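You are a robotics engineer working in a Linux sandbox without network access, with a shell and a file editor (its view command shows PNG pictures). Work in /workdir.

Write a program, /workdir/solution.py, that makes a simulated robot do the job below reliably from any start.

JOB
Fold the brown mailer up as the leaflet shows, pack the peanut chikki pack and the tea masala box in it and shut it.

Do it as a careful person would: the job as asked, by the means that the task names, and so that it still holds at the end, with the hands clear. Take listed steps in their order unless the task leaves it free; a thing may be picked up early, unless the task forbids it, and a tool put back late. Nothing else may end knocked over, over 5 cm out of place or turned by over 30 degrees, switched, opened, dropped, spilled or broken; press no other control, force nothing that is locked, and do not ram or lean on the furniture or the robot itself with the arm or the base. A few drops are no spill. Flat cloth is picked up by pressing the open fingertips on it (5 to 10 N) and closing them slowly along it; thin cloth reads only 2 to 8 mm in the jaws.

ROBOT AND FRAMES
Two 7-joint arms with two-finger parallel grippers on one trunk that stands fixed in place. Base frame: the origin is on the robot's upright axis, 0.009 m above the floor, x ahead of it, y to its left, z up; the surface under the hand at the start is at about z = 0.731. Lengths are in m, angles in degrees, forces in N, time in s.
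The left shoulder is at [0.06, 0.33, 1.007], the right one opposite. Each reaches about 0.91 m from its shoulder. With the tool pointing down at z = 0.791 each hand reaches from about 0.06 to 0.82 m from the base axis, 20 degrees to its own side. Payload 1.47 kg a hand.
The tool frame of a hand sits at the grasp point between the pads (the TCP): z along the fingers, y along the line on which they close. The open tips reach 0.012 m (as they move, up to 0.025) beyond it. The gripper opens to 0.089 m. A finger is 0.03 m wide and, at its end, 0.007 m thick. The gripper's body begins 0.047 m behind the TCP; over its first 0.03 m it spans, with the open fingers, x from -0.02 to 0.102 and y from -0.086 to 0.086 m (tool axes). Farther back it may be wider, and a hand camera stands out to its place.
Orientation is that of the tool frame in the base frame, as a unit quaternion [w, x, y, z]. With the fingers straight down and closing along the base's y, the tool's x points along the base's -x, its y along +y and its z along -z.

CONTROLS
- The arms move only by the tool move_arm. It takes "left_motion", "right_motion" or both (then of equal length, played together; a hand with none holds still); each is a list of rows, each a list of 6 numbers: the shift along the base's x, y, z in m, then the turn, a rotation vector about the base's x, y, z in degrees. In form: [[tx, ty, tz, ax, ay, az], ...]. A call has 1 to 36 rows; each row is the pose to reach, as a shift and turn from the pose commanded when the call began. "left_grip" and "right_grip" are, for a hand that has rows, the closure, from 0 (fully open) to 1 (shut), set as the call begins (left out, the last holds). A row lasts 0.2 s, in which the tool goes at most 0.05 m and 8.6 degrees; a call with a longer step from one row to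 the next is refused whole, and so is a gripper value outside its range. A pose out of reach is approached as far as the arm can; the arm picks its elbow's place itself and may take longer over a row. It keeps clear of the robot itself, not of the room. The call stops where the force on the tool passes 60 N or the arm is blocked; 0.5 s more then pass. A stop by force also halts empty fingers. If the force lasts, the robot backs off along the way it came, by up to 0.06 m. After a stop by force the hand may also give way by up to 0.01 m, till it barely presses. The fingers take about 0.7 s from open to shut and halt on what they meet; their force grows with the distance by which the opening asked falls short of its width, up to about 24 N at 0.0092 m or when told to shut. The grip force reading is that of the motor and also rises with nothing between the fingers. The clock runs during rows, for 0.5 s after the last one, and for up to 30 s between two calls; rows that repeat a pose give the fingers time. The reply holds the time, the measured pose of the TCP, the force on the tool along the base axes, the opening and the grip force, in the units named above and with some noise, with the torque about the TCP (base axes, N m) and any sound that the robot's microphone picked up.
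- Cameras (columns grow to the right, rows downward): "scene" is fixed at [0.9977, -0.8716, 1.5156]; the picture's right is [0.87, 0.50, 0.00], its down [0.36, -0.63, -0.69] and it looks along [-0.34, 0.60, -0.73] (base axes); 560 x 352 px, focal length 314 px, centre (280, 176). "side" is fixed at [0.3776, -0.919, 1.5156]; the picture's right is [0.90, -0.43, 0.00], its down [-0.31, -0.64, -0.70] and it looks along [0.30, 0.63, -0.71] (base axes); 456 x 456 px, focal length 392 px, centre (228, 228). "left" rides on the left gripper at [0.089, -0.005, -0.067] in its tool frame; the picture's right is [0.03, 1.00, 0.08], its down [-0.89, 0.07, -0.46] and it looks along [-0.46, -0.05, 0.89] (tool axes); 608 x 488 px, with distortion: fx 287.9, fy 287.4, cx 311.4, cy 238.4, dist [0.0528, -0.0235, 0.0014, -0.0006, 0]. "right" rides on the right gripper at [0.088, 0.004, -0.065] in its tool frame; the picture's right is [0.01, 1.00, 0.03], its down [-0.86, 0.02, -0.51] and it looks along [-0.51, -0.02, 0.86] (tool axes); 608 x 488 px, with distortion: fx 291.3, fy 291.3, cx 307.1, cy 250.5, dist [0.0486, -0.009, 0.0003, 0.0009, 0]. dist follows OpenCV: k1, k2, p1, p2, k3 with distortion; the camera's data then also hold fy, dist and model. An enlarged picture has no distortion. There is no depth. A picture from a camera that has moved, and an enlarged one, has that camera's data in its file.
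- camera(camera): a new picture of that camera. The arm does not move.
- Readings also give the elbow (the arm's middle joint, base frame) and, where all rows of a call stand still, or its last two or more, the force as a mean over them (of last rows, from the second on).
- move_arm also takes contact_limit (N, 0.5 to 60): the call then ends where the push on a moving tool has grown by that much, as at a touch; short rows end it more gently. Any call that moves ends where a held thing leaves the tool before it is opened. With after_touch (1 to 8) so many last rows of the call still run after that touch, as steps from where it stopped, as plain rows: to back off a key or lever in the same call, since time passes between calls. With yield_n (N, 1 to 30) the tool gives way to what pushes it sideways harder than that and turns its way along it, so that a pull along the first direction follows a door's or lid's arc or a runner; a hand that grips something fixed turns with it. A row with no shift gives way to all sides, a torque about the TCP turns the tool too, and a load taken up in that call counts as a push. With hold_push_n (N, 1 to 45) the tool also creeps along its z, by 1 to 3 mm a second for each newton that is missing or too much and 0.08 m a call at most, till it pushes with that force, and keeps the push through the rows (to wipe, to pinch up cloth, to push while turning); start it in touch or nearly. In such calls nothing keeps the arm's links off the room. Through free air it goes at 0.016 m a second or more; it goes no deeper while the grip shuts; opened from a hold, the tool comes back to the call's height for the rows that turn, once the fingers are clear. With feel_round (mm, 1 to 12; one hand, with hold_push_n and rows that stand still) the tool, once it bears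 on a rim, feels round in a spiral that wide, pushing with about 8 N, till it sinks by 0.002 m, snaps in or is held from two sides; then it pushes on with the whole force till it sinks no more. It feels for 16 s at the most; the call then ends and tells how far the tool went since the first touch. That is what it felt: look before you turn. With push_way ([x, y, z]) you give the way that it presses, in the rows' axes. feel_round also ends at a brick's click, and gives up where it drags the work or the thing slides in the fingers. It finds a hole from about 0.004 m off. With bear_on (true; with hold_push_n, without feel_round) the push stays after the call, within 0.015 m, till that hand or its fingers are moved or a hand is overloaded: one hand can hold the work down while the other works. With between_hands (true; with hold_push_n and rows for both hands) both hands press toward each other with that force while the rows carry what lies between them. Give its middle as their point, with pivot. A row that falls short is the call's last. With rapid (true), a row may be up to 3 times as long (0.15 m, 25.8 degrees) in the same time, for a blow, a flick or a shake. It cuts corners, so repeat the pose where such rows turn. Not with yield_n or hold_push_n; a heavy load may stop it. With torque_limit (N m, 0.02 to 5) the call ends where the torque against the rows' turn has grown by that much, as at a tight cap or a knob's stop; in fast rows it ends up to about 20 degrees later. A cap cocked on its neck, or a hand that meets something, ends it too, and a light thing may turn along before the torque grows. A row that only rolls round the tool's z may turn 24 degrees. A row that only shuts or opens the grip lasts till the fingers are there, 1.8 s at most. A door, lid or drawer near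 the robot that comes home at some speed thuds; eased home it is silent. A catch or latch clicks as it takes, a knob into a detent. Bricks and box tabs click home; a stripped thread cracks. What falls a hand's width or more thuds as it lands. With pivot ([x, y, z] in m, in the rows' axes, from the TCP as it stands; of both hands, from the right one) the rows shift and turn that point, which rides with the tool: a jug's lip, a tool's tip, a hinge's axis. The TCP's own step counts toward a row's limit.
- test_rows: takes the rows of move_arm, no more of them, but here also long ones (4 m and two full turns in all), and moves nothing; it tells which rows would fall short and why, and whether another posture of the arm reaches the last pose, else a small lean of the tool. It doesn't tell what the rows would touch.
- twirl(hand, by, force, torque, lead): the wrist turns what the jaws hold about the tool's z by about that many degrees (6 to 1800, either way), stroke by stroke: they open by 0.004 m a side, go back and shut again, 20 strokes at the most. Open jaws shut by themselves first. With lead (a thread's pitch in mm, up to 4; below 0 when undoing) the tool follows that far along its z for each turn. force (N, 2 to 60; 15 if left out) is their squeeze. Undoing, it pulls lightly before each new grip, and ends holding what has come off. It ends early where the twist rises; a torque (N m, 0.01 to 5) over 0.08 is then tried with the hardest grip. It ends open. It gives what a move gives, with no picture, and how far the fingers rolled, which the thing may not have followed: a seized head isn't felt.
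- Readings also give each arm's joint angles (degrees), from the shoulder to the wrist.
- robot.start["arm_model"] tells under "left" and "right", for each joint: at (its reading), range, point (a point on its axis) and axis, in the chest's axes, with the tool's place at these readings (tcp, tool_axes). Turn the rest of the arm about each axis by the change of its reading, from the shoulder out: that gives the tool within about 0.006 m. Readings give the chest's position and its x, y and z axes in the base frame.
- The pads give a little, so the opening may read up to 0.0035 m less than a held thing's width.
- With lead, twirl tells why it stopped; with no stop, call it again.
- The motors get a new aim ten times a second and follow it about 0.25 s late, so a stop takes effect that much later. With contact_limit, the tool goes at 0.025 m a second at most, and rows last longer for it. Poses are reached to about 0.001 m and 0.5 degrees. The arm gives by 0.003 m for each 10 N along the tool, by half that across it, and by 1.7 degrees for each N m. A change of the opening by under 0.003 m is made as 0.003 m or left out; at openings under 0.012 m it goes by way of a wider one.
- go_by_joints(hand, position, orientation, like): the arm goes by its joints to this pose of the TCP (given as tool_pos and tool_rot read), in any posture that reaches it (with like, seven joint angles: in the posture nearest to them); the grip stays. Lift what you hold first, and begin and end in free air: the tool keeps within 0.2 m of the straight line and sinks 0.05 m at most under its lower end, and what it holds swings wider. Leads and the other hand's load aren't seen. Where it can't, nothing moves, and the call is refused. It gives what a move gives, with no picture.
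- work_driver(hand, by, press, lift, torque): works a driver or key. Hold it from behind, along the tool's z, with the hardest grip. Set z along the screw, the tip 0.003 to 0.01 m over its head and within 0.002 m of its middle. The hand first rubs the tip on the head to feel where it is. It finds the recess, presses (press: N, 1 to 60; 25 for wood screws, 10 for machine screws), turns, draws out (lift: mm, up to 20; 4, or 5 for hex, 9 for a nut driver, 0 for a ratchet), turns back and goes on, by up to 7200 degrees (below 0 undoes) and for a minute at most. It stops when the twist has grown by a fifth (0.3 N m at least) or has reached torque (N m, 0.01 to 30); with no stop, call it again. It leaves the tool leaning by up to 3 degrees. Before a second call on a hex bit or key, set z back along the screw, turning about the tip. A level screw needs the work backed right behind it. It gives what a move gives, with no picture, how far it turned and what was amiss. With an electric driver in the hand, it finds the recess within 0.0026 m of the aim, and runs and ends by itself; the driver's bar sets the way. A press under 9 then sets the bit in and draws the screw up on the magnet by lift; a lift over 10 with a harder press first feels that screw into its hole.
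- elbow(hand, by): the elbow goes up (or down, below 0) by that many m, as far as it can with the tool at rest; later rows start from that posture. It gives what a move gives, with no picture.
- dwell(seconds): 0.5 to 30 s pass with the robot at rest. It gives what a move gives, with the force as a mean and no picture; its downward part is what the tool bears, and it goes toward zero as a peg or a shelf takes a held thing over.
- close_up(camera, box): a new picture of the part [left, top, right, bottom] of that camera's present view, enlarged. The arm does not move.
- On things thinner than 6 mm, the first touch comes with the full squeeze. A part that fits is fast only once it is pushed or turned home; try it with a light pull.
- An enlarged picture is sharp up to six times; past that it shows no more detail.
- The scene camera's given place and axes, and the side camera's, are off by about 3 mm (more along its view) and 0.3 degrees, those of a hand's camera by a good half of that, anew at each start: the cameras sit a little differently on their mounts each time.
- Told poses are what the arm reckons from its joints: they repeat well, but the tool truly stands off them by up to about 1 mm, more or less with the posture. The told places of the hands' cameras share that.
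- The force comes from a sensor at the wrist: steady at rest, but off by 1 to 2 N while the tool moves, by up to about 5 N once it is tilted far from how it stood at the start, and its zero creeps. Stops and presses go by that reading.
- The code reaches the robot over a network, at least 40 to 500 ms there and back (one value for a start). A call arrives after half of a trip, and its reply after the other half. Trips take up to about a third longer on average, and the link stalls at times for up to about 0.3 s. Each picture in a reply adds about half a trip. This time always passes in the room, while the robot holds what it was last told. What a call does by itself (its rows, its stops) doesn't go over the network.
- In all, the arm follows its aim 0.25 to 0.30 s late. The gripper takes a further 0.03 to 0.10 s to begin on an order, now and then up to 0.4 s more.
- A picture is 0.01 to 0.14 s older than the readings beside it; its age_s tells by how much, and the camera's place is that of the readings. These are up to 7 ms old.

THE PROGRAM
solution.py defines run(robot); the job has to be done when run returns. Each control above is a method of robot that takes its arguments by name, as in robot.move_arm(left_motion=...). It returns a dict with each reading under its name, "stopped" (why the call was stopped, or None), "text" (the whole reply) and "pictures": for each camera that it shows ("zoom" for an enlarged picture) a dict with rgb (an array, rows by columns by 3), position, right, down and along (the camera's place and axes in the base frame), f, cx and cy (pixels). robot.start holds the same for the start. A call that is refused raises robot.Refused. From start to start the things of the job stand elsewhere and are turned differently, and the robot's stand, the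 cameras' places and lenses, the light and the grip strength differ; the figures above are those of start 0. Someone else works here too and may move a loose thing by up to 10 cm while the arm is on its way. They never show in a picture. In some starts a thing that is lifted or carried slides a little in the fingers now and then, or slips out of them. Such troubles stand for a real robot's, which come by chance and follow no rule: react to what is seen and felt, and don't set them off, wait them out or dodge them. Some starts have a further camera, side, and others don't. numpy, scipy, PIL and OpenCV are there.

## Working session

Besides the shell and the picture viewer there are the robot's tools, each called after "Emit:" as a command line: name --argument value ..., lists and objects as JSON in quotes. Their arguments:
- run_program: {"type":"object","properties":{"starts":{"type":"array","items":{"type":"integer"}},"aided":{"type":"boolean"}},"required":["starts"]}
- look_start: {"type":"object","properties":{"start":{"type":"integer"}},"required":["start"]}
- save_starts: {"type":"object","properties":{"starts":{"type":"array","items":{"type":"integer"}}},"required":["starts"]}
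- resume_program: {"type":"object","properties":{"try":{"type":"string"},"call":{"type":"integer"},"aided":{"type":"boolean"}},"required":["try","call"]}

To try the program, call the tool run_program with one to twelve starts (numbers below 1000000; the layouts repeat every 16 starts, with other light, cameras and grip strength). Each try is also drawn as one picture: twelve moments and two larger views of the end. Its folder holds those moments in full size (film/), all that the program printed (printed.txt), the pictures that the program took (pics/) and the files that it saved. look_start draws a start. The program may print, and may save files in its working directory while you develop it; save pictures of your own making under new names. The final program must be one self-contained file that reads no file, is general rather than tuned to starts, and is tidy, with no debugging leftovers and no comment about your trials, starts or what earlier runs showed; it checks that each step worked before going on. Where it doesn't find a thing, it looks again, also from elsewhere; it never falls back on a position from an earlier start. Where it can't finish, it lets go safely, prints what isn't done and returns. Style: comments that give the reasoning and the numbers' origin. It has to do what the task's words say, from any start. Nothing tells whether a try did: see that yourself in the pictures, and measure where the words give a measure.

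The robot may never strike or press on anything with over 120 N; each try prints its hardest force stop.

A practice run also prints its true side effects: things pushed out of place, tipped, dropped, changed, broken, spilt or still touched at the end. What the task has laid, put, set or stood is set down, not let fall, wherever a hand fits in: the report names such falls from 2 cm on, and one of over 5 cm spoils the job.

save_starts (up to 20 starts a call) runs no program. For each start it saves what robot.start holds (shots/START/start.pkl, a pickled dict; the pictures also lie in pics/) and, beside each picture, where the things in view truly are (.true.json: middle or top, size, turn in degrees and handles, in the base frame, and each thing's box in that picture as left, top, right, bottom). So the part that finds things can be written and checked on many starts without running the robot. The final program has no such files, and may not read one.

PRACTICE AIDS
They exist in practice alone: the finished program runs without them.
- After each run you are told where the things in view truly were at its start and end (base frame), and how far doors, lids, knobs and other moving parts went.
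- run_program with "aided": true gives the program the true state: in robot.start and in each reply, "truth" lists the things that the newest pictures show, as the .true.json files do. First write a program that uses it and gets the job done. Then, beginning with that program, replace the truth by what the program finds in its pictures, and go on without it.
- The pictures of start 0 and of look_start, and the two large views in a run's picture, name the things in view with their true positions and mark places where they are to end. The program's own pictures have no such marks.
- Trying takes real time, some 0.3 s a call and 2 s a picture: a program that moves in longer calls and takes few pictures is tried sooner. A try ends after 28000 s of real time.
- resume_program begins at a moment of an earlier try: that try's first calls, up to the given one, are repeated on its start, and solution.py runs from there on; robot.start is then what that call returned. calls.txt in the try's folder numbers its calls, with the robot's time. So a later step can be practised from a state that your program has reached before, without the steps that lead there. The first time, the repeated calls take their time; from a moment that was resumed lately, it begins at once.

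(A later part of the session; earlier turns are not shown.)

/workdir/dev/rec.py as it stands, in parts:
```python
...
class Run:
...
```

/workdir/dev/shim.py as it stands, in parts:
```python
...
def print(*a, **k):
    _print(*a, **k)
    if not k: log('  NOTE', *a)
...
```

Emit:
run_program --starts '[160,162,168,169,170,172]'

```text
start 160: the program ran to its end; ended at 1250 s after 553 calls; force stops 0; side effects: none; picture: runs/070_start160/film.png
truly, at the start (base frame, m): brown mailer middle [0.58, -0.034, 0.732], turned -87.0 degrees; peanut chikki pack middle [0.659, 0.258, 0.74], turned -74.0 degrees; brown mailer inside top [0.584, -0.034, 0.734], turned -87.0 degrees; tea masala box middle [0.681, -0.282, 0.741], turned -124.0 degrees; brown mailer right inner wall middle [0.591, -0.228, 0.732], turned to 0.0 degrees (shut 90.0, open 0.0); brown mailer right wall top middle [0.589, -0.194, 0.732], turned to 0.0 degrees (shut 90.0, open 0.0); brown mailer right outer wall middle [0.587, -0.159, 0.732], turned to -0.0 degrees (shut 90.0, open 0.0); brown mailer right front ear middle [0.502, -0.153, 0.732], turned to -0.0 degrees (shut 90.0, open 0.0); brown mailer right back ear middle [0.67, -0.143, 0.732], turned to 0.0 degrees (shut 90.0, open 0.0); brown mailer front wall middle [0.495, -0.039, 0.732], turned to -0.0 degrees (shut 90.0, open 0.0); brown mailer right lid wing middle [0.755, -0.129, 0.732], turned to 0.0 degrees (shut 90.0, open 0.0); brown mailer back wall middle [0.665, -0.029, 0.732], turned to -0.0 degrees (shut 90.0, open 0.0); brown mailer left front ear middle [0.489, 0.075, 0.732], turned to -0.0 degrees (shut 90.0, open 0.0); brown mailer left inner wall middle [0.569, 0.16, 0.732], turned to 0.0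 degrees (shut 90.0, open 0.0); brown mailer left wall top middle [0.571, 0.125, 0.732], turned to 0.0 degrees (shut 90.0, open 0.0); brown mailer left outer wall middle [0.573, 0.091, 0.732], turned to -0.0 degrees (shut 90.0, open 0.0)
truly, at the end (base frame, m): brown mailer middle [0.579, -0.016, 0.732], turned -91.0 degrees; peanut chikki pack middle [0.582, -0.048, 0.743], turned 178.0 degrees; brown mailer inside top [0.583, -0.016, 0.734], turned -91.0 degrees; tea masala box middle [0.592, 0.018, 0.744], turned -1.0 degrees; brown mailer right wall top middle [0.577, -0.106, 0.795], turned to 92.5 degrees (shut 90.0, open 0.0); brown mailer left wall top middle [0.581, 0.074, 0.795], turned to 91.7 degrees (shut 90.0, open 0.0); brown mailer right front ear middle [0.546, -0.105, 0.763], turned to 89.5 degrees (shut 90.0, open 0.0); brown mailer right outer wall middle [0.576, -0.109, 0.764], turned to 89.6 degrees (shut 90.0, open 0.0); brown mailer right lid wing middle [0.577, -0.098, 0.772], turned to 90.3 degrees (shut 90.0, open 0.0); brown mailer right inner wall middle [0.577, -0.102, 0.764], turned to 86.8 degrees (shut 90.0, open 0.0); brown mailer left lid wing middle [0.581, 0.067, 0.772], turned to 89.0 degrees (shut 90.0, open 0.0); brown mailer left front ear middle [0.55, 0.075, 0.763], turned to 89.5 degrees (shut 90.0, open 0.0); brown mailer left outer wall middle [0.581, 0.078, 0.764], turned to 89.6 degrees (shut 90.0, open 0.0); brown mailer left inner wall middle [0.581, 0.07, 0.764], turned to 87.6 degrees (shut 90.0, open 0.0); brown mailer lid middle [0.579, -0.016, 0.795], turned to 88.9 degrees (shut 90.0, open 0.0); brown mailer left back ear middle [0.611, 0.073, 0.762], turned to 89.5 degrees (shut 90.0, open 0.0)
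truly, parts that move: brown mailer right inner wall turns from 90 (shut) to 0 (open) degrees: 0 at the start, 0 to 105.6 on the way, 86.8 at the end; brown mailer right wall top turns from 90 (shut) to 0 (open) degrees: 0 at the start, 0 to 98.9 on the way, 92.5 at the end; brown mailer right outer wall turns from 90 (shut) to 0 (open) degrees: -0 at the start, -0 to 101.5 on the way, 89.6 at the end; brown mailer right front ear turns from 90 (shut) to 0 (open) degrees: -0 at the start, -0 to 162.7 on the way, 89.5 at the end; brown mailer right back ear turns from 90 (shut) to 0 (open) degrees: 0 at the start, 0 to 157.8 on the way, 89.5 at the end; brown mailer front wall turns from 90 (shut) to 0 (open) degrees: -0 at the start, -0 to 129.3 on the way, 89.2 at the end; brown mailer right lid wing turns from 90 (shut) to 0 (open) degrees: 0 at the start, -14.5 to 155 on the way, 90.3 at the end; brown mailer back wall turns from 90 (shut) to 0 (open) degrees: -0 at the start, -0 to 130.8 on the way, 91.1 at the end

start 162: the program ran to its end; ended at 1239 s after 578 calls; force stops 0; side effects: none; picture: runs/070_start162/film.png
truly, at the start (base frame, m): brown mailer middle [0.557, 0.119, 0.751], turned -94.0 degrees; peanut chikki pack middle [0.634, -0.142, 0.759], turned -95.0 degrees; brown mailer inside top [0.561, 0.119, 0.753], turned -94.0 degrees; tea masala box middle [0.7, 0.386, 0.76], turned -72.0 degrees; brown mailer left inner wall middle [0.571, 0.313, 0.751], turned to 0.0 degrees (shut 90.0, open 0.0); brown mailer right front ear middle [0.464, 0.012, 0.751], turned to -0.0 degrees (shut 90.0, open 0.0); brown mailer right inner wall middle [0.542, -0.075, 0.751], turned to 0.0 degrees (shut 90.0, open 0.0);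 brown mailer right wall top middle [0.545, -0.04, 0.751], turned to 0.0 degrees (shut 90.0, open 0.0); brown mailer left front ear middle [0.481, 0.239, 0.751], turned to -0.0 degrees (shut 90.0, open 0.0); brown mailer left wall top middle [0.569, 0.278, 0.751], turned to 0.0 degrees (shut 90.0, open 0.0); brown mailer right outer wall middle [0.547, -0.006, 0.751], turned to -0.0 degrees (shut 90.0, open 0.0); brown mailer left outer wall middle [0.566, 0.244, 0.751], turned to -0.0 degrees (shut 90.0, open 0.0); brown mailer right back ear middle [0.632, -0.001, 0.751], turned to 0.0 degrees (shut 90.0, open 0.0); brown mailer front wall middle [0.472, 0.125, 0.751], turned to -0.0 degrees (shut 90.0, open 0.0); brown mailer left back ear middle [0.649, 0.226, 0.751], turned to 0.0 degrees (shut 90.0, open 0.0); brown mailer back wall middle [0.642, 0.113, 0.751], turned to -0.0 degrees (shut 90.0, open 0.0)
truly, at the end (base frame, m): brown mailer middle [0.565, 0.096, 0.751], turned -98.0 degrees; peanut chikki pack middle [0.577, 0.129, 0.762], turned -8.0 degrees; brown mailer inside top [0.569, 0.095, 0.753], turned -98.0 degrees; tea masala box middle [0.572, 0.061, 0.763], turned 172.0 degrees; brown mailer left wall top middle [0.577, 0.185, 0.814], turned to 91.1 degrees (shut 90.0, open 0.0); brown mailer right wall top middle [0.553, 0.006, 0.814], turned to 90.7 degrees (shut 90.0, open 0.0); brown mailer left front ear middle [0.546, 0.189, 0.782], turned to 89.5 degrees (shut 90.0, open 0.0); brown mailer left outer wall middle [0.577, 0.188, 0.783], turned to 89.6 degrees (shut 90.0, open 0.0); brown mailer left lid wing middle [0.576, 0.177, 0.79], turned to 90.3 degrees (shut 90.0, open 0.0); brown mailer left inner wall middle [0.576, 0.181,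 0.783], turned to 88.2 degrees (shut 90.0, open 0.0); brown mailer right lid wing middle [0.555, 0.015, 0.79], turned to 90.7 degrees (shut 90.0, open 0.0); brown mailer right outer wall middle [0.552, 0.003, 0.783], turned to 89.6 degrees (shut 90.0, open 0.0); brown mailer right front ear middle [0.522, 0.01, 0.782], turned to 89.5 degrees (shut 90.0, open 0.0); brown mailer right inner wall middle [0.553, 0.01, 0.783], turned to 88.6 degrees (shut 90.0, open 0.0); brown mailer left back ear middle [0.606, 0.181, 0.781], turned to 89.5 degrees (shut 90.0, open 0.0); brown mailer lid middle [0.565, 0.096, 0.813], turned to 90.4 degrees (shut 90.0, open 0.0)
truly, parts that move: brown mailer left inner wall turns from 90 (shut) to 0 (open) degrees: 0 at the start, 0 to 109.4 on the way, 88.2 at the end; brown mailer right front ear turns from 90 (shut) to 0 (open) degrees: -0 at the start, -0 to 163.8 on the way, 89.5 at the end; brown mailer right inner wall turns from 90 (shut) to 0 (open) degrees: 0 at the start, 0 to 108.2 on the way, 88.6 at the end; brown mailer right wall top turns from 90 (shut) to 0 (open) degrees: 0 at the start, 0 to 98.9 on the way, 90.7 at the end; brown mailer left front ear turns from 90 (shut) to 0 (open) degrees: -0 at the start, -0 to 159.1 on the way, 89.5 at the end; brown mailer left wall top turns from 90 (shut) to 0 (open) degrees: 0 at the start, 0 to 99.1 on the way, 91.1 at the end; brown mailer right outer wall turns from 90 (shut) to 0 (open) degrees: -0 at the start, -0 to 101.9 on the way, 89.6 at the end; brown mailer left outer wall turns from 90 (shut) to 0 (open) degrees: -0 at the start, -0 to 90.4 on the way, 89.6 at the end

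start 168: the program ran to its end; ended at 597 s after 286 calls; force stops 0; side effects: none; picture: runs/070_start168/film.png
truly, at the start (base frame, m): brown mailer middle [0.594, -0.042, 0.737], turned -77.0 degrees; peanut chikki pack middle [0.73, 0.315, 0.745], turned -106.0 degrees; brown mailer inside top [0.598, -0.041, 0.738], turned -77.0 degrees; tea masala box middle [0.554, -0.292, 0.746], turned -133.0 degrees; brown mailer right front ear middle [0.538, -0.172, 0.737], turned to -0.0 degrees (shut 90.0, open 0.0); cleaner bottle middle [0.674, 0.482, 0.861], turned 81.0 degrees; brown mailer front wall middle [0.511, -0.062, 0.737], turned to 0.0 degrees (shut 90.0, open 0.0); brown mailer right outer wall middle [0.622, -0.164, 0.737], turned to -0.0 degrees (shut 90.0, open 0.0); brown mailer right wall top middle [0.63, -0.198, 0.737], turned to 0.0 degrees (shut 90.0, open 0.0); brown mailer right inner wall middle [0.638, -0.231, 0.737], turned to 0.0 degrees (shut 90.0, open 0.0); brown mailer left front ear middle [0.486, 0.049, 0.737], turned to -0.0 degrees (shut 90.0, open 0.0); brown mailer right back ear middle [0.701, -0.134, 0.737], turned to 0.0 degrees (shut 90.0, open 0.0); brown mailer back wall middle [0.677, -0.023, 0.737], turned to -0.0 degrees (shut 90.0, open 0.0); brown mailer left outer wall middle [0.565, 0.079, 0.737], turned to -0.0 degrees (shut 90.0, open 0.0)
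truly, at the end (base frame, m): brown mailer middle [0.578, -0.031, 0.737], turned -90.0 degrees; peanut chikki pack middle [0.73, 0.315, 0.745], turned -106.0 degrees; brown mailer inside top [0.582, -0.031, 0.738], turned -90.0 degrees; tea masala box middle [0.7, -0.326, 0.746], turned -133.0 degrees; brown mailer right lid wing middle [0.674, -0.136, 0.845], turned to 0.2 degrees (shut 90.0, open 0.0); brown mailer tuck flap middle [0.702, -0.03, 0.92], turned to 0.2 degrees (shut 90.0, open 0.0); steel water bottle middle [0.743, -0.531, 0.849], turned 88.0 degrees; brown mailer right back ear middle [0.643, -0.144, 0.765], turned to 0.2 degrees (shut 90.0, open 0.0); brown mailer right inner wall middle [0.58, -0.225, 0.737], turned to -0.0 degrees (shut 90.0, open 0.0); brown mailer left lid wing middle [0.672, 0.075, 0.845], turned to 1.4 degrees (shut 90.0, open 0.0); brown mailer lid middle [0.673, -0.03, 0.845], turned to -1.2 degrees (shut 90.0, open 0.0); brown mailer right wall top middle [0.579, -0.191, 0.737], turned to -0.0 degrees (shut 90.0, open 0.0); brown mailer left inner wall middle [0.577, 0.163, 0.737], turned to -0.0 degrees (shut 90.0, open 0.0); brown mailer left front ear middle [0.494, 0.082, 0.737], turned to 0.4 degrees (shut 90.0, open 0.0); brown mailer left wall top middle [0.578, 0.129, 0.737], turned to -0.0 degrees (shut 90.0, open 0.0); brown mailer right outer wall middle [0.579, -0.156, 0.737], turned to 0.2 degrees (shut 90.0, open 0.0)
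truly, parts that move: brown mailer right front ear turns from 90 (shut) to 0 (open) degrees: -0 at the start, -0 to 0.4 on the way, 0.4 at the end; brown mailer front wall turns from 90 (shut) to 0 (open) degrees: 0 at the start, 0 to 1.3 on the way, 0 at the end; brown mailer right outer wall turns from 90 (shut) to 0 (open) degrees: -0 at the start, -0 to 0.7 on the way, 0.2 at the end; brown mailer right wall top turns from 90 (shut) to 0 (open) degrees: 0 at the start, 0 to 0 on the way, -0 at the end; brown mailer right inner wall turns from 90 (shut) to 0 (open) degrees: 0 at the start, 0 to 0 on the way, -0 at the end; brown mailer left front ear turns from 90 (shut) to 0 (open) degrees: -0 at the start, -0 to 0.4 on the way, 0.4 at the end; brown mailer right back ear turns from 90 (shut) to 0 (open) degrees: 0 at the start, 0 to 0.2 on the way, 0.2 at the end; brown mailer back wall turns from 90 (shut) to 0 (open) degrees: -0 at the start, -0 to 131.1 on the way, 69.9 at the end
Trying the front wall again: the edge of the front wall was not felt.
Trying the front wall again: the front wall slipped off the finger.
Trying the front wall again: the front wall slipped off the finger.
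Trying the front wall again: the front wall slipped off the finger.
Stopped, as the front wall could not be folded. Not done: folding the mailer up, packing it, shutting it.

start 169: the program ran to its end; ended at 1353 s after 563 calls; force stops 0; side effects: none; picture: runs/070_start169/film.png
truly, at the start (base frame, m): brown mailer middle [0.563, -0.044, 0.748], turned -97.0 degrees; peanut chikki pack middle [0.698, -0.33, 0.756], turned -126.0 degrees; brown mailer inside top [0.567, -0.044, 0.75], turned -97.0 degrees; tea masala box middle [0.592, 0.289, 0.756], turned -89.0 degrees; brown mailer left front ear middle [0.493, 0.079, 0.748], turned to -0.0 degrees (shut 90.0, open 0.0); brown mailer left outer wall middle [0.578, 0.08, 0.748], turned to -0.0 degrees (shut 90.0, open 0.0); brown mailer left wall top middle [0.582, 0.115, 0.748], turned to 0.0 degrees (shut 90.0, open 0.0); brown mailer left inner wall middle [0.587, 0.149, 0.748], turned to 0.0 degrees (shut 90.0, open 0.0); brown mailer front wall middle [0.479, -0.034, 0.748], turned to -0.0 degrees (shut 90.0, open 0.0); brown mailer left back ear middle [0.66, 0.059, 0.748], turned to 0.0 degrees (shut 90.0, open 0.0); brown mailer right front ear middle [0.466, -0.147, 0.748], turned to -0.0 degrees (shut 90.0, open 0.0); brown mailer back wall middle [0.648, -0.054, 0.748], turned to -0.0 degrees (shut 90.0, open 0.0); brown mailer right outer wall middle [0.548, -0.168, 0.748], turned to -0.0 degrees (shut 90.0, open 0.0); brown mailer left lid wing middle [0.744, 0.04, 0.748], turned to 0.0 degrees (shut 90.0, open 0.0); brown mailer right wall top middle [0.544, -0.203, 0.748], turned to 0.0 degrees (shut 90.0, open 0.0); brown mailer lid middle [0.732, -0.064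, 0.748], turned to -0.0 degrees (shut 90.0, open 0.0)
truly, at the end (base frame, m): brown mailer middle [0.573, -0.022, 0.748], turned -84.0 degrees; peanut chikki pack middle [0.574, 0.013, 0.759], turned 7.0 degrees; brown mailer inside top [0.577, -0.022, 0.75], turned -84.0 degrees; tea masala box middle [0.588, -0.054, 0.759], turned -174.0 degrees; brown mailer left wall top middle [0.563, 0.068, 0.811], turned to 91.9 degrees (shut 90.0, open 0.0); brown mailer right wall top middle [0.583, -0.112, 0.811], turned to 91.8 degrees (shut 90.0, open 0.0); brown mailer left front ear middle [0.533, 0.064, 0.778], turned to 89.5 degrees (shut 90.0, open 0.0); brown mailer left outer wall middle [0.563, 0.071, 0.78], turned to 89.6 degrees (shut 90.0, open 0.0); brown mailer left lid wing middle [0.565, 0.059, 0.788], turned to 90.0 degrees (shut 90.0, open 0.0); brown mailer left inner wall middle [0.564, 0.064, 0.78], turned to 87.5 degrees (shut 90.0, open 0.0); brown mailer right lid wing middle [0.583, -0.103, 0.788], turned to 90.5 degrees (shut 90.0, open 0.0); brown mailer right front ear middle [0.553, -0.115, 0.778], turned to 89.5 degrees (shut 90.0, open 0.0); brown mailer left back ear middle [0.593, 0.071, 0.778], turned to 89.5 degrees (shut 90.0, open 0.0); brown mailer lid middle [0.574, -0.022, 0.811], turned to 89.3 degrees (shut 90.0, open 0.0); brown mailer right outer wall middle [0.584, -0.115, 0.78], turned to 89.6 degrees (shut 90.0, open 0.0); brown mailer right inner wall middle [0.583, -0.108, 0.78], turned to 87.5 degrees (shut 90.0, open 0.0)
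truly, parts that move: brown mailer left front ear turns from 90 (shut) to 0 (open) degrees: -0 at the start, -0 to 163 on the way, 89.5 at the end; brown mailer left outer wall turns from 90 (shut) to 0 (open) degrees: -0 at the start, -0 to 101.7 on the way, 89.6 at the end; brown mailer left wall top turns from 90 (shut) to 0 (open) degrees: 0 at the start, 0 to 98.9 on the way, 91.9 at the end; brown mailer left inner wall turns from 90 (shut) to 0 (open) degrees: 0 at the start, 0 to 108.6 on the way, 87.5 at the end; brown mailer front wall turns from 90 (shut) to 0 (open) degrees: -0 at the start, -0 to 129.2 on the way, 89.3 at the end; brown mailer left back ear turns from 90 (shut) to 0 (open) degrees: 0 at the start, 0 to 159.7 on the way, 89.5 at the end; brown mailer right front ear turns from 90 (shut) to 0 (open) degrees: -0 at the start, -0 to 157.2 on the way, 89.5 at the end; brown mailer back wall turns from 90 (shut) to 0 (open) degrees: -0 at the start, -0 to 130.8 on the way, 91 at the end
Trying the tea masala box again: nothing was between the fingers.

start 170: the program ran to its end; ended at 1398 s after 642 calls; force stops 0; side effects: none; picture: runs/070_start170/film.png
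truly, at the start (base frame, m): brown mailer middle [0.595, 0.019, 0.742], turned -90.0 degrees; peanut chikki pack middle [0.676, 0.361, 0.749], turned -72.0 degrees; brown mailer inside top [0.599, 0.019, 0.744], turned -90.0 degrees; tea masala box middle [0.723, -0.296, 0.75], turned -81.0 degrees; brown mailer left front ear middle [0.511, 0.132, 0.742], turned to -0.0 degrees (shut 90.0, open 0.0); brown mailer left inner wall middle [0.595, 0.213, 0.742], turned to 0.0 degrees (shut 90.0, open 0.0); brown mailer left wall top middle [0.595, 0.178, 0.742], turned to 0.0 degrees (shut 90.0, open 0.0); brown mailer left outer wall middle [0.595, 0.144, 0.742], turned to -0.0 degrees (shut 90.0, open 0.0); brown mailer front wall middle [0.51, 0.019, 0.742], turned to -0.0 degrees (shut 90.0, open 0.0); brown mailer left back ear middle [0.679, 0.132, 0.742], turned to 0.0 degrees (shut 90.0, open 0.0); brown mailer back wall middle [0.681, 0.019, 0.742], turned to -0.0 degrees (shut 90.0, open 0.0); steel tumbler middle [0.628, 0.526, 0.793], turned 88.0 degrees; brown mailer right front ear middle [0.511, -0.095, 0.742], turned to -0.0 degrees (shut 90.0, open 0.0); steel water bottle middle [0.772, -0.451, 0.854], turned -118.0 degrees; brown mailer left lid wing middle [0.764, 0.124, 0.742], turned to 0.0 degrees (shut 90.0, open 0.0)
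truly, at the end (base frame, m): brown mailer middle [0.585, 0.006, 0.742], turned -94.0 degrees; peanut chikki pack middle [0.587, -0.029, 0.752], turned 175.0 degrees; brown mailer inside top [0.589, 0.006, 0.744], turned -94.0 degrees; tea masala box middle [0.6, 0.04, 0.753], turned 176.0 degrees; brown mailer right wall top middle [0.578, -0.084, 0.805], turned to 93.2 degrees (shut 90.0, open 0.0); brown mailer left wall top middle [0.592, 0.096, 0.805], turned to 92.1 degrees (shut 90.0, open 0.0); brown mailer right front ear middle [0.548, -0.081, 0.772], turned to 89.5 degrees (shut 90.0, open 0.0); brown mailer right outer wall middle [0.578, -0.087, 0.774], turned to 89.6 degrees (shut 90.0, open 0.0); brown mailer right lid wing middle [0.58, -0.075, 0.781], turned to 91.4 degrees (shut 90.0, open 0.0); brown mailer right inner wall middle [0.579, -0.08, 0.774], turned to 86.1 degrees (shut 90.0, open 0.0); brown mailer left lid wing middle [0.593, 0.088, 0.781], turned to 90.2 degrees (shut 90.0, open 0.0); brown mailer left front ear middle [0.562, 0.098, 0.772], turned to 89.5 degrees (shut 90.0, open 0.0); brown mailer left outer wall middle [0.592, 0.1, 0.774], turned to 89.6 degrees (shut 90.0, open 0.0); brown mailer lid middle [0.586, 0.006, 0.804], turned to 90.6 degrees (shut 90.0, open 0.0); brown mailer left inner wall middle [0.592, 0.092, 0.774], turned to 87.2 degrees (shut 90.0, open 0.0); brown mailer right back ear middle [0.608, -0.086, 0.772], turned to 89.5 degrees (shut 90.0, open 0.0)
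truly, parts that move: brown mailer left front ear turns from 90 (shut) to 0 (open) degrees: -0 at the start, -0 to 155.5 on the way, 89.5 at the end; brown mailer left inner wall turns from 90 (shut) to 0 (open) degrees: 0 at the start, 0 to 108 on the way, 87.2 at the end; brown mailer left wall top turns from 90 (shut) to 0 (open) degrees: 0 at the start, 0 to 99 on the way, 92.1 at the end; brown mailer left outer wall turns from 90 (shut) to 0 (open) degrees: -0 at the start, -0 to 90.4 on the way, 89.6 at the end; brown mailer front wall turns from 90 (shut) to 0 (open) degrees: -0 at the start, -0 to 130.1 on the way, 89.8 at the end; brown mailer left back ear turns from 90 (shut) to 0 (open) degrees: 0 at the start, 0 to 156.2 on the way, 89.5 at the end; brown mailer back wall turns from 90 (shut) to 0 (open) degrees: -0 at the start, -0 to 131 on the way, 90.6 at the end; brown mailer right front ear turns from 90 (shut) to 0 (open) degrees: -0 at the start, -0 to 161.8 on the way, 89.5 at the end
Trying the front wall again: the front wall slipped off the finger.
Trying the lid again: the lid did not go home.

start 172: the program ran to its end; ended at 1182 s after 552 calls; force stops 0; side effects: none; picture: runs/070_start172/film.png
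truly, at the start (base frame, m): brown mailer middle [0.593, -0.021, 0.738], turned -80.0 degrees; peanut chikki pack middle [0.574, -0.325, 0.744], turned -109.0 degrees; brown mailer inside top [0.596, -0.02, 0.739], turned -80.0 degrees; tea masala box middle [0.658, 0.285, 0.746], turned -80.0 degrees; brown mailer left inner wall middle [0.558, 0.171, 0.738], turned to 0.0 degrees (shut 90.0, open 0.0); brown mailer left wall top middle [0.564, 0.137, 0.738], turned to 0.0 degrees (shut 90.0, open 0.0); brown mailer left front ear middle [0.49, 0.077, 0.738], turned to -0.0 degrees (shut 90.0, open 0.0); brown mailer left outer wall middle [0.57, 0.103, 0.738], turned to -0.0 degrees (shut 90.0, open 0.0); brown mailer right front ear middle [0.53, -0.147, 0.738], turned to -0.0 degrees (shut 90.0, open 0.0); brown mailer left back ear middle [0.655, 0.106, 0.738], turned to 0.0 degrees (shut 90.0, open 0.0); brown mailer front wall middle [0.509, -0.036, 0.738], turned to 0.0 degrees (shut 90.0, open 0.0); brown mailer right outer wall middle [0.615, -0.144, 0.738], turned to -0.0 degrees (shut 90.0, open 0.0); brown mailer right wall top middle [0.621, -0.178, 0.738], turned to 0.0 degrees (shut 90.0, open 0.0); brown mailer right inner wall middle [0.627, -0.212, 0.738], turned to 0.0 degrees (shut 90.0, open 0.0); brown mailer left lid wing middle [0.741, 0.113, 0.738], turned to 0.0 degrees (shut 90.0, open 0.0); brown mailer back wall middle [0.677, -0.005, 0.738], turned to -0.0 degrees (shut 90.0, open 0.0)
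truly, at the end (base frame, m): brown mailer middle [0.585, -0.006, 0.738], turned -91.0 degrees; peanut chikki pack middle [0.589, 0.028, 0.747], turned -1.0 degrees; brown mailer inside top [0.589, -0.006, 0.739], turned -91.0 degrees; tea masala box middle [0.593, -0.039, 0.749], turned 178.0 degrees; brown mailer right wall top middle [0.583, -0.096, 0.801], turned to 87.3 degrees (shut 90.0, open 0.0); brown mailer left wall top middle [0.587, 0.084, 0.801], turned to 91.4 degrees (shut 90.0, open 0.0); brown mailer right front ear middle [0.552, -0.095, 0.768], turned to 89.5 degrees (shut 90.0, open 0.0); brown mailer right outer wall middle [0.582, -0.099, 0.769], turned to 89.6 degrees (shut 90.0, open 0.0); brown mailer right inner wall middle [0.583, -0.092, 0.77], turned to 92.1 degrees (shut 90.0, open 0.0); brown mailer right lid wing middle [0.584, -0.087, 0.775], turned to 92.6 degrees (shut 90.0, open 0.0); brown mailer left lid wing middle [0.588, 0.076, 0.775], turned to 91.0 degrees (shut 90.0, open 0.0); brown mailer left front ear middle [0.556, 0.085, 0.768], turned to 89.5 degrees (shut 90.0, open 0.0); brown mailer left outer wall middle [0.587, 0.088, 0.769], turned to 89.6 degrees (shut 90.0, open 0.0); brown mailer left inner wall middle [0.587, 0.081, 0.769], turned to 88.0 degrees (shut 90.0, open 0.0); brown mailer right back ear middle [0.612, -0.097, 0.767], turned to 89.5 degrees (shut 90.0, open 0.0); brown mailer lid middle [0.585, -0.006, 0.798], turned to 91.3 degrees (shut 90.0, open 0.0)
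truly, parts that move: brown mailer left inner wall turns from 90 (shut) to 0 (open) degrees: 0 at the start, 0 to 108.1 on the way, 88 at the end; brown mailer left wall top turns from 90 (shut) to 0 (open) degrees: 0 at the start, 0 to 99.3 on the way, 91.4 at the end; brown mailer left front ear turns from 90 (shut) to 0 (open) degrees: -0 at the start, -0 to 157.4 on the way, 89.5 at the end; brown mailer left outer wall turns from 90 (shut) to 0 (open) degrees: -0 at the start, -0 to 90.4 on the way, 89.6 at the end; brown mailer right front ear turns from 90 (shut) to 0 (open) degrees: -0 at the start, -0 to 163.3 on the way, 89.5 at the end; brown mailer left back ear turns from 90 (shut) to 0 (open) degrees: 0 at the start, 0 to 156.7 on the way, 89.5 at the end; brown mailer front wall turns from 90 (shut) to 0 (open) degrees: 0 at the start, 0 to 129.5 on the way, 89.3 at the end; brown mailer right outer wall turns from 90 (shut) to 0 (open) degrees: -0 at the start, -0 to 101.6 on the way, 89.6 at the end
```

```bash
cd /workdir; for d in runs/06[158]_* runs/070_*; do echo "== $d"; grep -E "prise<raise_front|BEAR prise|front wall again" $d/log.txt | sed 's/prise<raise_front_wall//' | cut -c1-130; done
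```

```text
== runs/061_start130
== runs/061_start133
#163   r [-85.3  32.   20.9] F [-0.2  0.  -0.2] o74.8  
#164   r [-80.   31.7  19.8] F [-4.8  0.3  1.3] o75.9  
#169   r [-46.7  33.   71.3] F [-8.4 -0.8  5.3] o76.8  
== runs/061_start137
#161   r [-85.3  31.7  19.9] F [0.2 0.1 0.1] o75.6  
#162   r [-79.6  31.6  18.8] F [-4.5  0.5  1.1] o76.3  
#168   r [-46.2  33.6  70.7] F [-7.7 -1.2  4.3] o77.7  
== runs/061_start138
#133   l [-86.   32.3  21.9] F [-0.1  0.2  0.1] o74.9  
#134   l [-80.4  31.8  20.3] F [-3.4  0.1 -0.4] o75.2  
#140   l [-46.4  33.8  72. ] F [-8.7  0.5  5.1] o76.8  
== runs/061_start141
#135   l [-85.7  32.2  20.8] F [-0.1 -0.3 -0.1] o74.8  
#136   l [-80.1  31.7  19. ] F [-4.4  0.4  1. ] o76.0  
#140   l [-49.   32.6  70.5] F [-8.5 -1.1  5.9] o77.6  
== runs/061_start142
#180   l [-85.   32.4  20. ] F [-0.3 -0.5  0. ] o74.8  
#181   l [-80.3  32.1  18. ] F [-4.6  0.5  0.2] o75.9  
#184   l [-52.8  32.7  68.1] F [-10.6   0.4   7.6] o77.7  
== runs/065_start130
#167   l [-85.8  31.7  22.2] F [ 0.6 -0.1  0.2] o74.8  
#168   l [-79.4  32.1  20.4] F [-2.7  0.3  0.8] o75.6  
#174 BEAR prise l [-70.4  33.5  23.2] [-12.5   0.    0. ] F [-10.4   0.1  -0.3] False o76.8 
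  NOTE Trying the front wall again: the edge of the front wall was not felt.
#209   l [-85.4  32.2  21.6] F [0.1 0.1 0.4] o75.1  
#210   l [-78.8  32.3  19.6] F [-3.5  0.2  2.2] o76.0  
#216   l [-42.7  33.7  72.6] F [-6.7 -0.1  4.5] o77.2  
== runs/065_start143
#141   r [-85.2  32.1  21.3] F [ 0.1 -0.   0.1] o74.9  
#142   r [-80.4  31.3  19.8] F [-5.1  1.5  0.8] o75.9  
#146   r [-48.2  32.7  70.9] F [-8.2 -0.6  5. ] o77.3  
== runs/065_start149
#163   r [-85.4  32.   21. ] F [-0.5  0.2  0.3] o74.8  
#164   r [-80.2  31.6  19.3] F [-4.9  0.   1.4] o76.0  
#167   r [-51.1  32.3  70.2] F [-8.8 -0.6  5. ] o76.8  
== runs/065_start155
#165   r [-85.9  32.2  21.5] F [-0.1  0.   0.2] o74.7  
#166   r [-80.3  32.   19.4] F [-3.8  0.7 -0.2] o75.7  
#171   r [-39.8  37.4  70. ] F [-0.3  0.1 -0.2] o74.7  
  NOTE Trying the front wall again: the front wall slipped off the finger.
#221   r [-86.2  31.8  22.7] F [ 0.1 -0.1  0.5] o74.7  
#222   r [-80.1  31.8  20.5] F [-3.4  0.6  0.7] o75.7  
#227   r [-42.8  34.3  72.7] F [-2.8 -0.8 -1.3] o75.1  
== runs/068_start160
== runs/068_start161
#165   r [-85.6  32.2  21.8] F [-0.2 -0.2 -0.1] o74.9  
#166   r [-80.1  31.9  20.5] F [-4.6  0.8  3. ] o76.4  
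#171   r [-46.6  32.9  72.5] F [-7.4 -1.4  4.1] o76.8  
== runs/068_start163
#162   l [-85.1  32.6  20.6] F [ 0.2 -0.   0.2] o74.9  
#163   l [-79.6  31.5  19.6] F [-3.6  1.2  2.2] o76.1  
#167   l [-50.5  32.3  71. ] F [-9.6  0.2  7.3] o77.5  
== runs/068_start164
#145   r [-84.3  31.4  20.9] F [-0.1 -0.3 -0.4] o74.4  
#146   r [-79.6  31.6  19.7] F [-4.1  0.7  1.4] o75.5  
#153   r [-43.5  32.7  71.7] F [-7.5 -1.   4.4] o76.2  
== runs/068_start166
#163   l [-84.8  32.3  20.6] F [ 0.3 -0.2  0. ] o74.8  
#164   l [-79.6  31.8  18.7] F [-4.7  0.1  0.7] o76.0  
#170   l [-43.2  33.3  71.2] F [-8.2 -0.2  5.3] o77.1  
== runs/068_start167
#159   r [-85.8  32.2  21. ] F [0.3 0.  0. ] o74.7  
#160   r [-79.9  32.2  18.7] F [-4.6  1.1  1.3] o76.0  
#166   r [-44.4  33.7  70.9] F [-8.3  0.4  6.1] o77.2  
== runs/070_start160
#147   l [-84.9  31.9  20.1] F [-0.1 -0.3  0.1] o74.7  
#148   l [-80.5  32.3  18.3] F [-5.5  1.7  1.4] o76.0  
#152   l [-47.6  33.3  70.6] F [-7.9 -0.3  5.5] o76.7  
== runs/070_start162
#165   l [-85.2  32.2  20.4] F [ 0.2 -0.2  0. ] o74.7  
#166   l [-79.9  32.3  19.1] F [-4.2  0.9  1.9] o76.4  
#172   l [-44.1  32.8  70.9] F [-7.1 -0.9  3.8] o77.5  
== runs/070_start168
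#150   l [-84.7  31.7  21.8] F [-0.2 -0.3 -0.1] o74.9  
#151   l [-82.2  31.2  20.1] F [-8.1  1.6  3.6] o77.2  
#154 BEAR prise l [-67.   34.2  25.2] [-12.5   0.    0. ] F [-0.2 -0.2  0.2] False o74.9 
  NOTE Trying the front wall again: the edge of the front wall was not felt.
#187   l [-85.9  32.3  20.9] F [-1.1  0.6  0.4] o75.3  
#188   l [-83.4  31.7  19.3] F [-11.    2.8   4.6] o78.0  
#189   l [-51.3  34.9  68.7] F [-0.2  0.3 -0.2] o75.3  
  NOTE Trying the front wall again: the front wall slipped off the finger.
#224   l [-86.   32.3  21. ] F [ 0.2 -0.1  0.1] o74.9  
#225   l [-82.7  31.2  19.2] F [-8.9  1.3  3.5] o77.2  
#227   l [-49.8  33.9  69. ] F [ 0.1 -0.1 -0.1] o74.9  
  NOTE Trying the front wall again: the front wall slipped off the finger.
#264   l [-85.7  32.   22. ] F [-0.3  0.1  0. ] o74.9  
#265   l [-81.1  30.9  19.3] F [-6.8  0.1  1.7] o76.8  
#267   l [-49.1  33.4  68.4] F [-0.4  0.1  0. ] o74.9  
  NOTE Trying the front wall again: the front wall slipped off the finger.
== runs/070_start169
#160   r [-85.2  31.8  21.1] F [ 0.  -0.2  0.4] o75.5  
#161   r [-79.5  32.   18.8] F [-4.7  0.4  1. ] o76.5  
#167   r [-44.   32.8  71.9] F [-6.8 -1.9  4.3] o77.2  
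== runs/070_start170
#134   l [-85.1  32.2  20.5] F [0.1 0.1 0.1] o75.6  
#135   l [-80.1  31.4  19.5] F [-5.2  0.   1.5] o76.8  
#141   l [-39.6  35.8  70.6] F [-0.1 -0.   0. ] o75.6  
  NOTE Trying the front wall again: the front wall slipped off the finger.
#194   l [-85.   31.8  20.4] F [ 0.  -0.1 -0.1] o75.6  
#195   l [-79.3  31.9  18. ] F [-3.9  0.3  0.7] o76.4  
#202   l [-39.8  35.4  70.8] F [-3.2 -1.3 -1.5] o76.0  
== runs/070_start172
#148   l [-85.5  31.6  22.8] F [ 0.5  0.1 -0.1] o74.9  
#149   l [-80.3  31.3  21.4] F [-5.4  0.1  2. ] o76.0  
#154   l [-45.4  32.7  73.2] F [-8.2 -0.2  5.7] o76.8  
```

```bash
cd /workdir && sed -n '/#14[0-9] /,$p' runs/070_start168/log.txt | grep -v "look<\|PACK" | cut -c1-170 | head -24; cat > /tmp/d168.py <<'E'
import sys; sys.path.insert(0,'/workdir/dev')
from rec import *
ims=[]
for name,n in (('070_start168',150),('070_start170',134)):
    r=Run(name); i=max(i for i,x in enumerate(r.R) if x['n']<n); print(i,r.R[i]['n'],r.files[i])
    ims.append(cv2.resize(np.array(Image.open(r.files[i]).convert('RGB')),(760,608)))
Image.fromarray(np.hstack(ims)).save('/tmp/d168.png')
E
python3 /tmp/d168.py; grep -n -i "table" dev/sim.py | head
```

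```text
  SEEN #143 bw=71 lbe=2 llw=4 | [584.4 -27.3 735.1] 1.3 
#144 swing_to enter<prise l [-130.5  260.   229.9] F [-0.6 -0.9 -0.1] o88.9 ['poor reach 12 [ 50. -15. -33. 131.  -9.  63. 114.]'] 
#150  prise<raise_front_wall l [-84.7  31.7  21.8] F [-0.2 -0.3 -0.1] o74.9  
#151  prise<raise_front_wall l [-82.2  31.2  20.1] F [-8.1  1.6  3.6] o77.2  
#154 BEAR prise l [-67.   34.2  25.2] [-12.5   0.    0. ] F [-0.2 -0.2  0.2] False o74.9 
#155  back_out<let_go l [-67.6  34.8  25.5] F [-0.1  0.2  0. ] o84.6  
#158  back_out r [16.1 -4.2 32.3] F [ 0.1  0.2 -0.3] o0.0  
#159  back_out<let_go r [16.4 -4.4 33.6] F [ 0.1  0.  -0.3] o10.1  
  SEEN #164 bw=71 fw=10 lbe=2 lfe=-3 llw=4 rfe=-3 | [585.1 -27.5 735.1] 0.4 
  NOTE Trying the front wall again: the edge of the front wall was not felt.
  SEEN #181 bw=70 fw=6 lbe=3 lfe=-2 llw=4 rfe=-3 | [585.4 -27.3 735.1] 0.4 
#182 swing_to enter<prise l [-130.3  259.8  230.2] F [-0.1 -0.1 -0.6] o88.9 ['poor reach 12 [ 50. -14. -33. 130.  -9.  63. 112.]'] 
#187  prise<raise_front_wall l [-85.9  32.3  20.9] F [-1.1  0.6  0.4] o75.3  
#188  prise<raise_front_wall l [-83.4  31.7  19.3] F [-11.    2.8   4.6] o78.0  
#189  prise<raise_front_wall l [-51.3  34.9  68.7] F [-0.2  0.3 -0.2] o75.3  
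#191  back_out l [-51.6  34.7  70.2] F [-0.1  0.3  0.1] o75.3  
#192  back_out<let_go l [-51.8  35.1  70.6] F [-0.1  0.2  0.2] o85.0  
#195  back_out r [16. -2. 32.] F [-0.2 -0.4  0. ] o0.0  
#196  back_out<let_go r [16.9 -2.4 33. ] F [ 0.3 -0.1  0.9] o9.7  
  SEEN #201 bw=71 fw=6 lbe=2 llw=4 rfe=-2 | [583.8 -28.1 735.1] 0.4 
  NOTE Trying the front wall again: the front wall slipped off the finger.
  SEEN #218 bw=70 fw=3 lbe=3 llw=4 | [583.5 -27.9 735.1] 0.4 
#224  prise<raise_front_wall l [-86.   32.3  21. ] F [ 0.2 -0.1  0.1] o74.9  
#225  prise<raise_front_wall l [-82.7  31.2  19.2] F [-8.9  1.3  3.5] o77.2  
35 143 /workdir/runs/070_start168/pics/176_zoom.png
31 127 /workdir/runs/070_start170/pics/155_zoom.png
43:    w='<geom name="table" type="plane" size="2 2 1" pos="0 0 %g" friction=".3" rgba=".45 .47 .5 1"/>'%zt+panel('base')
```

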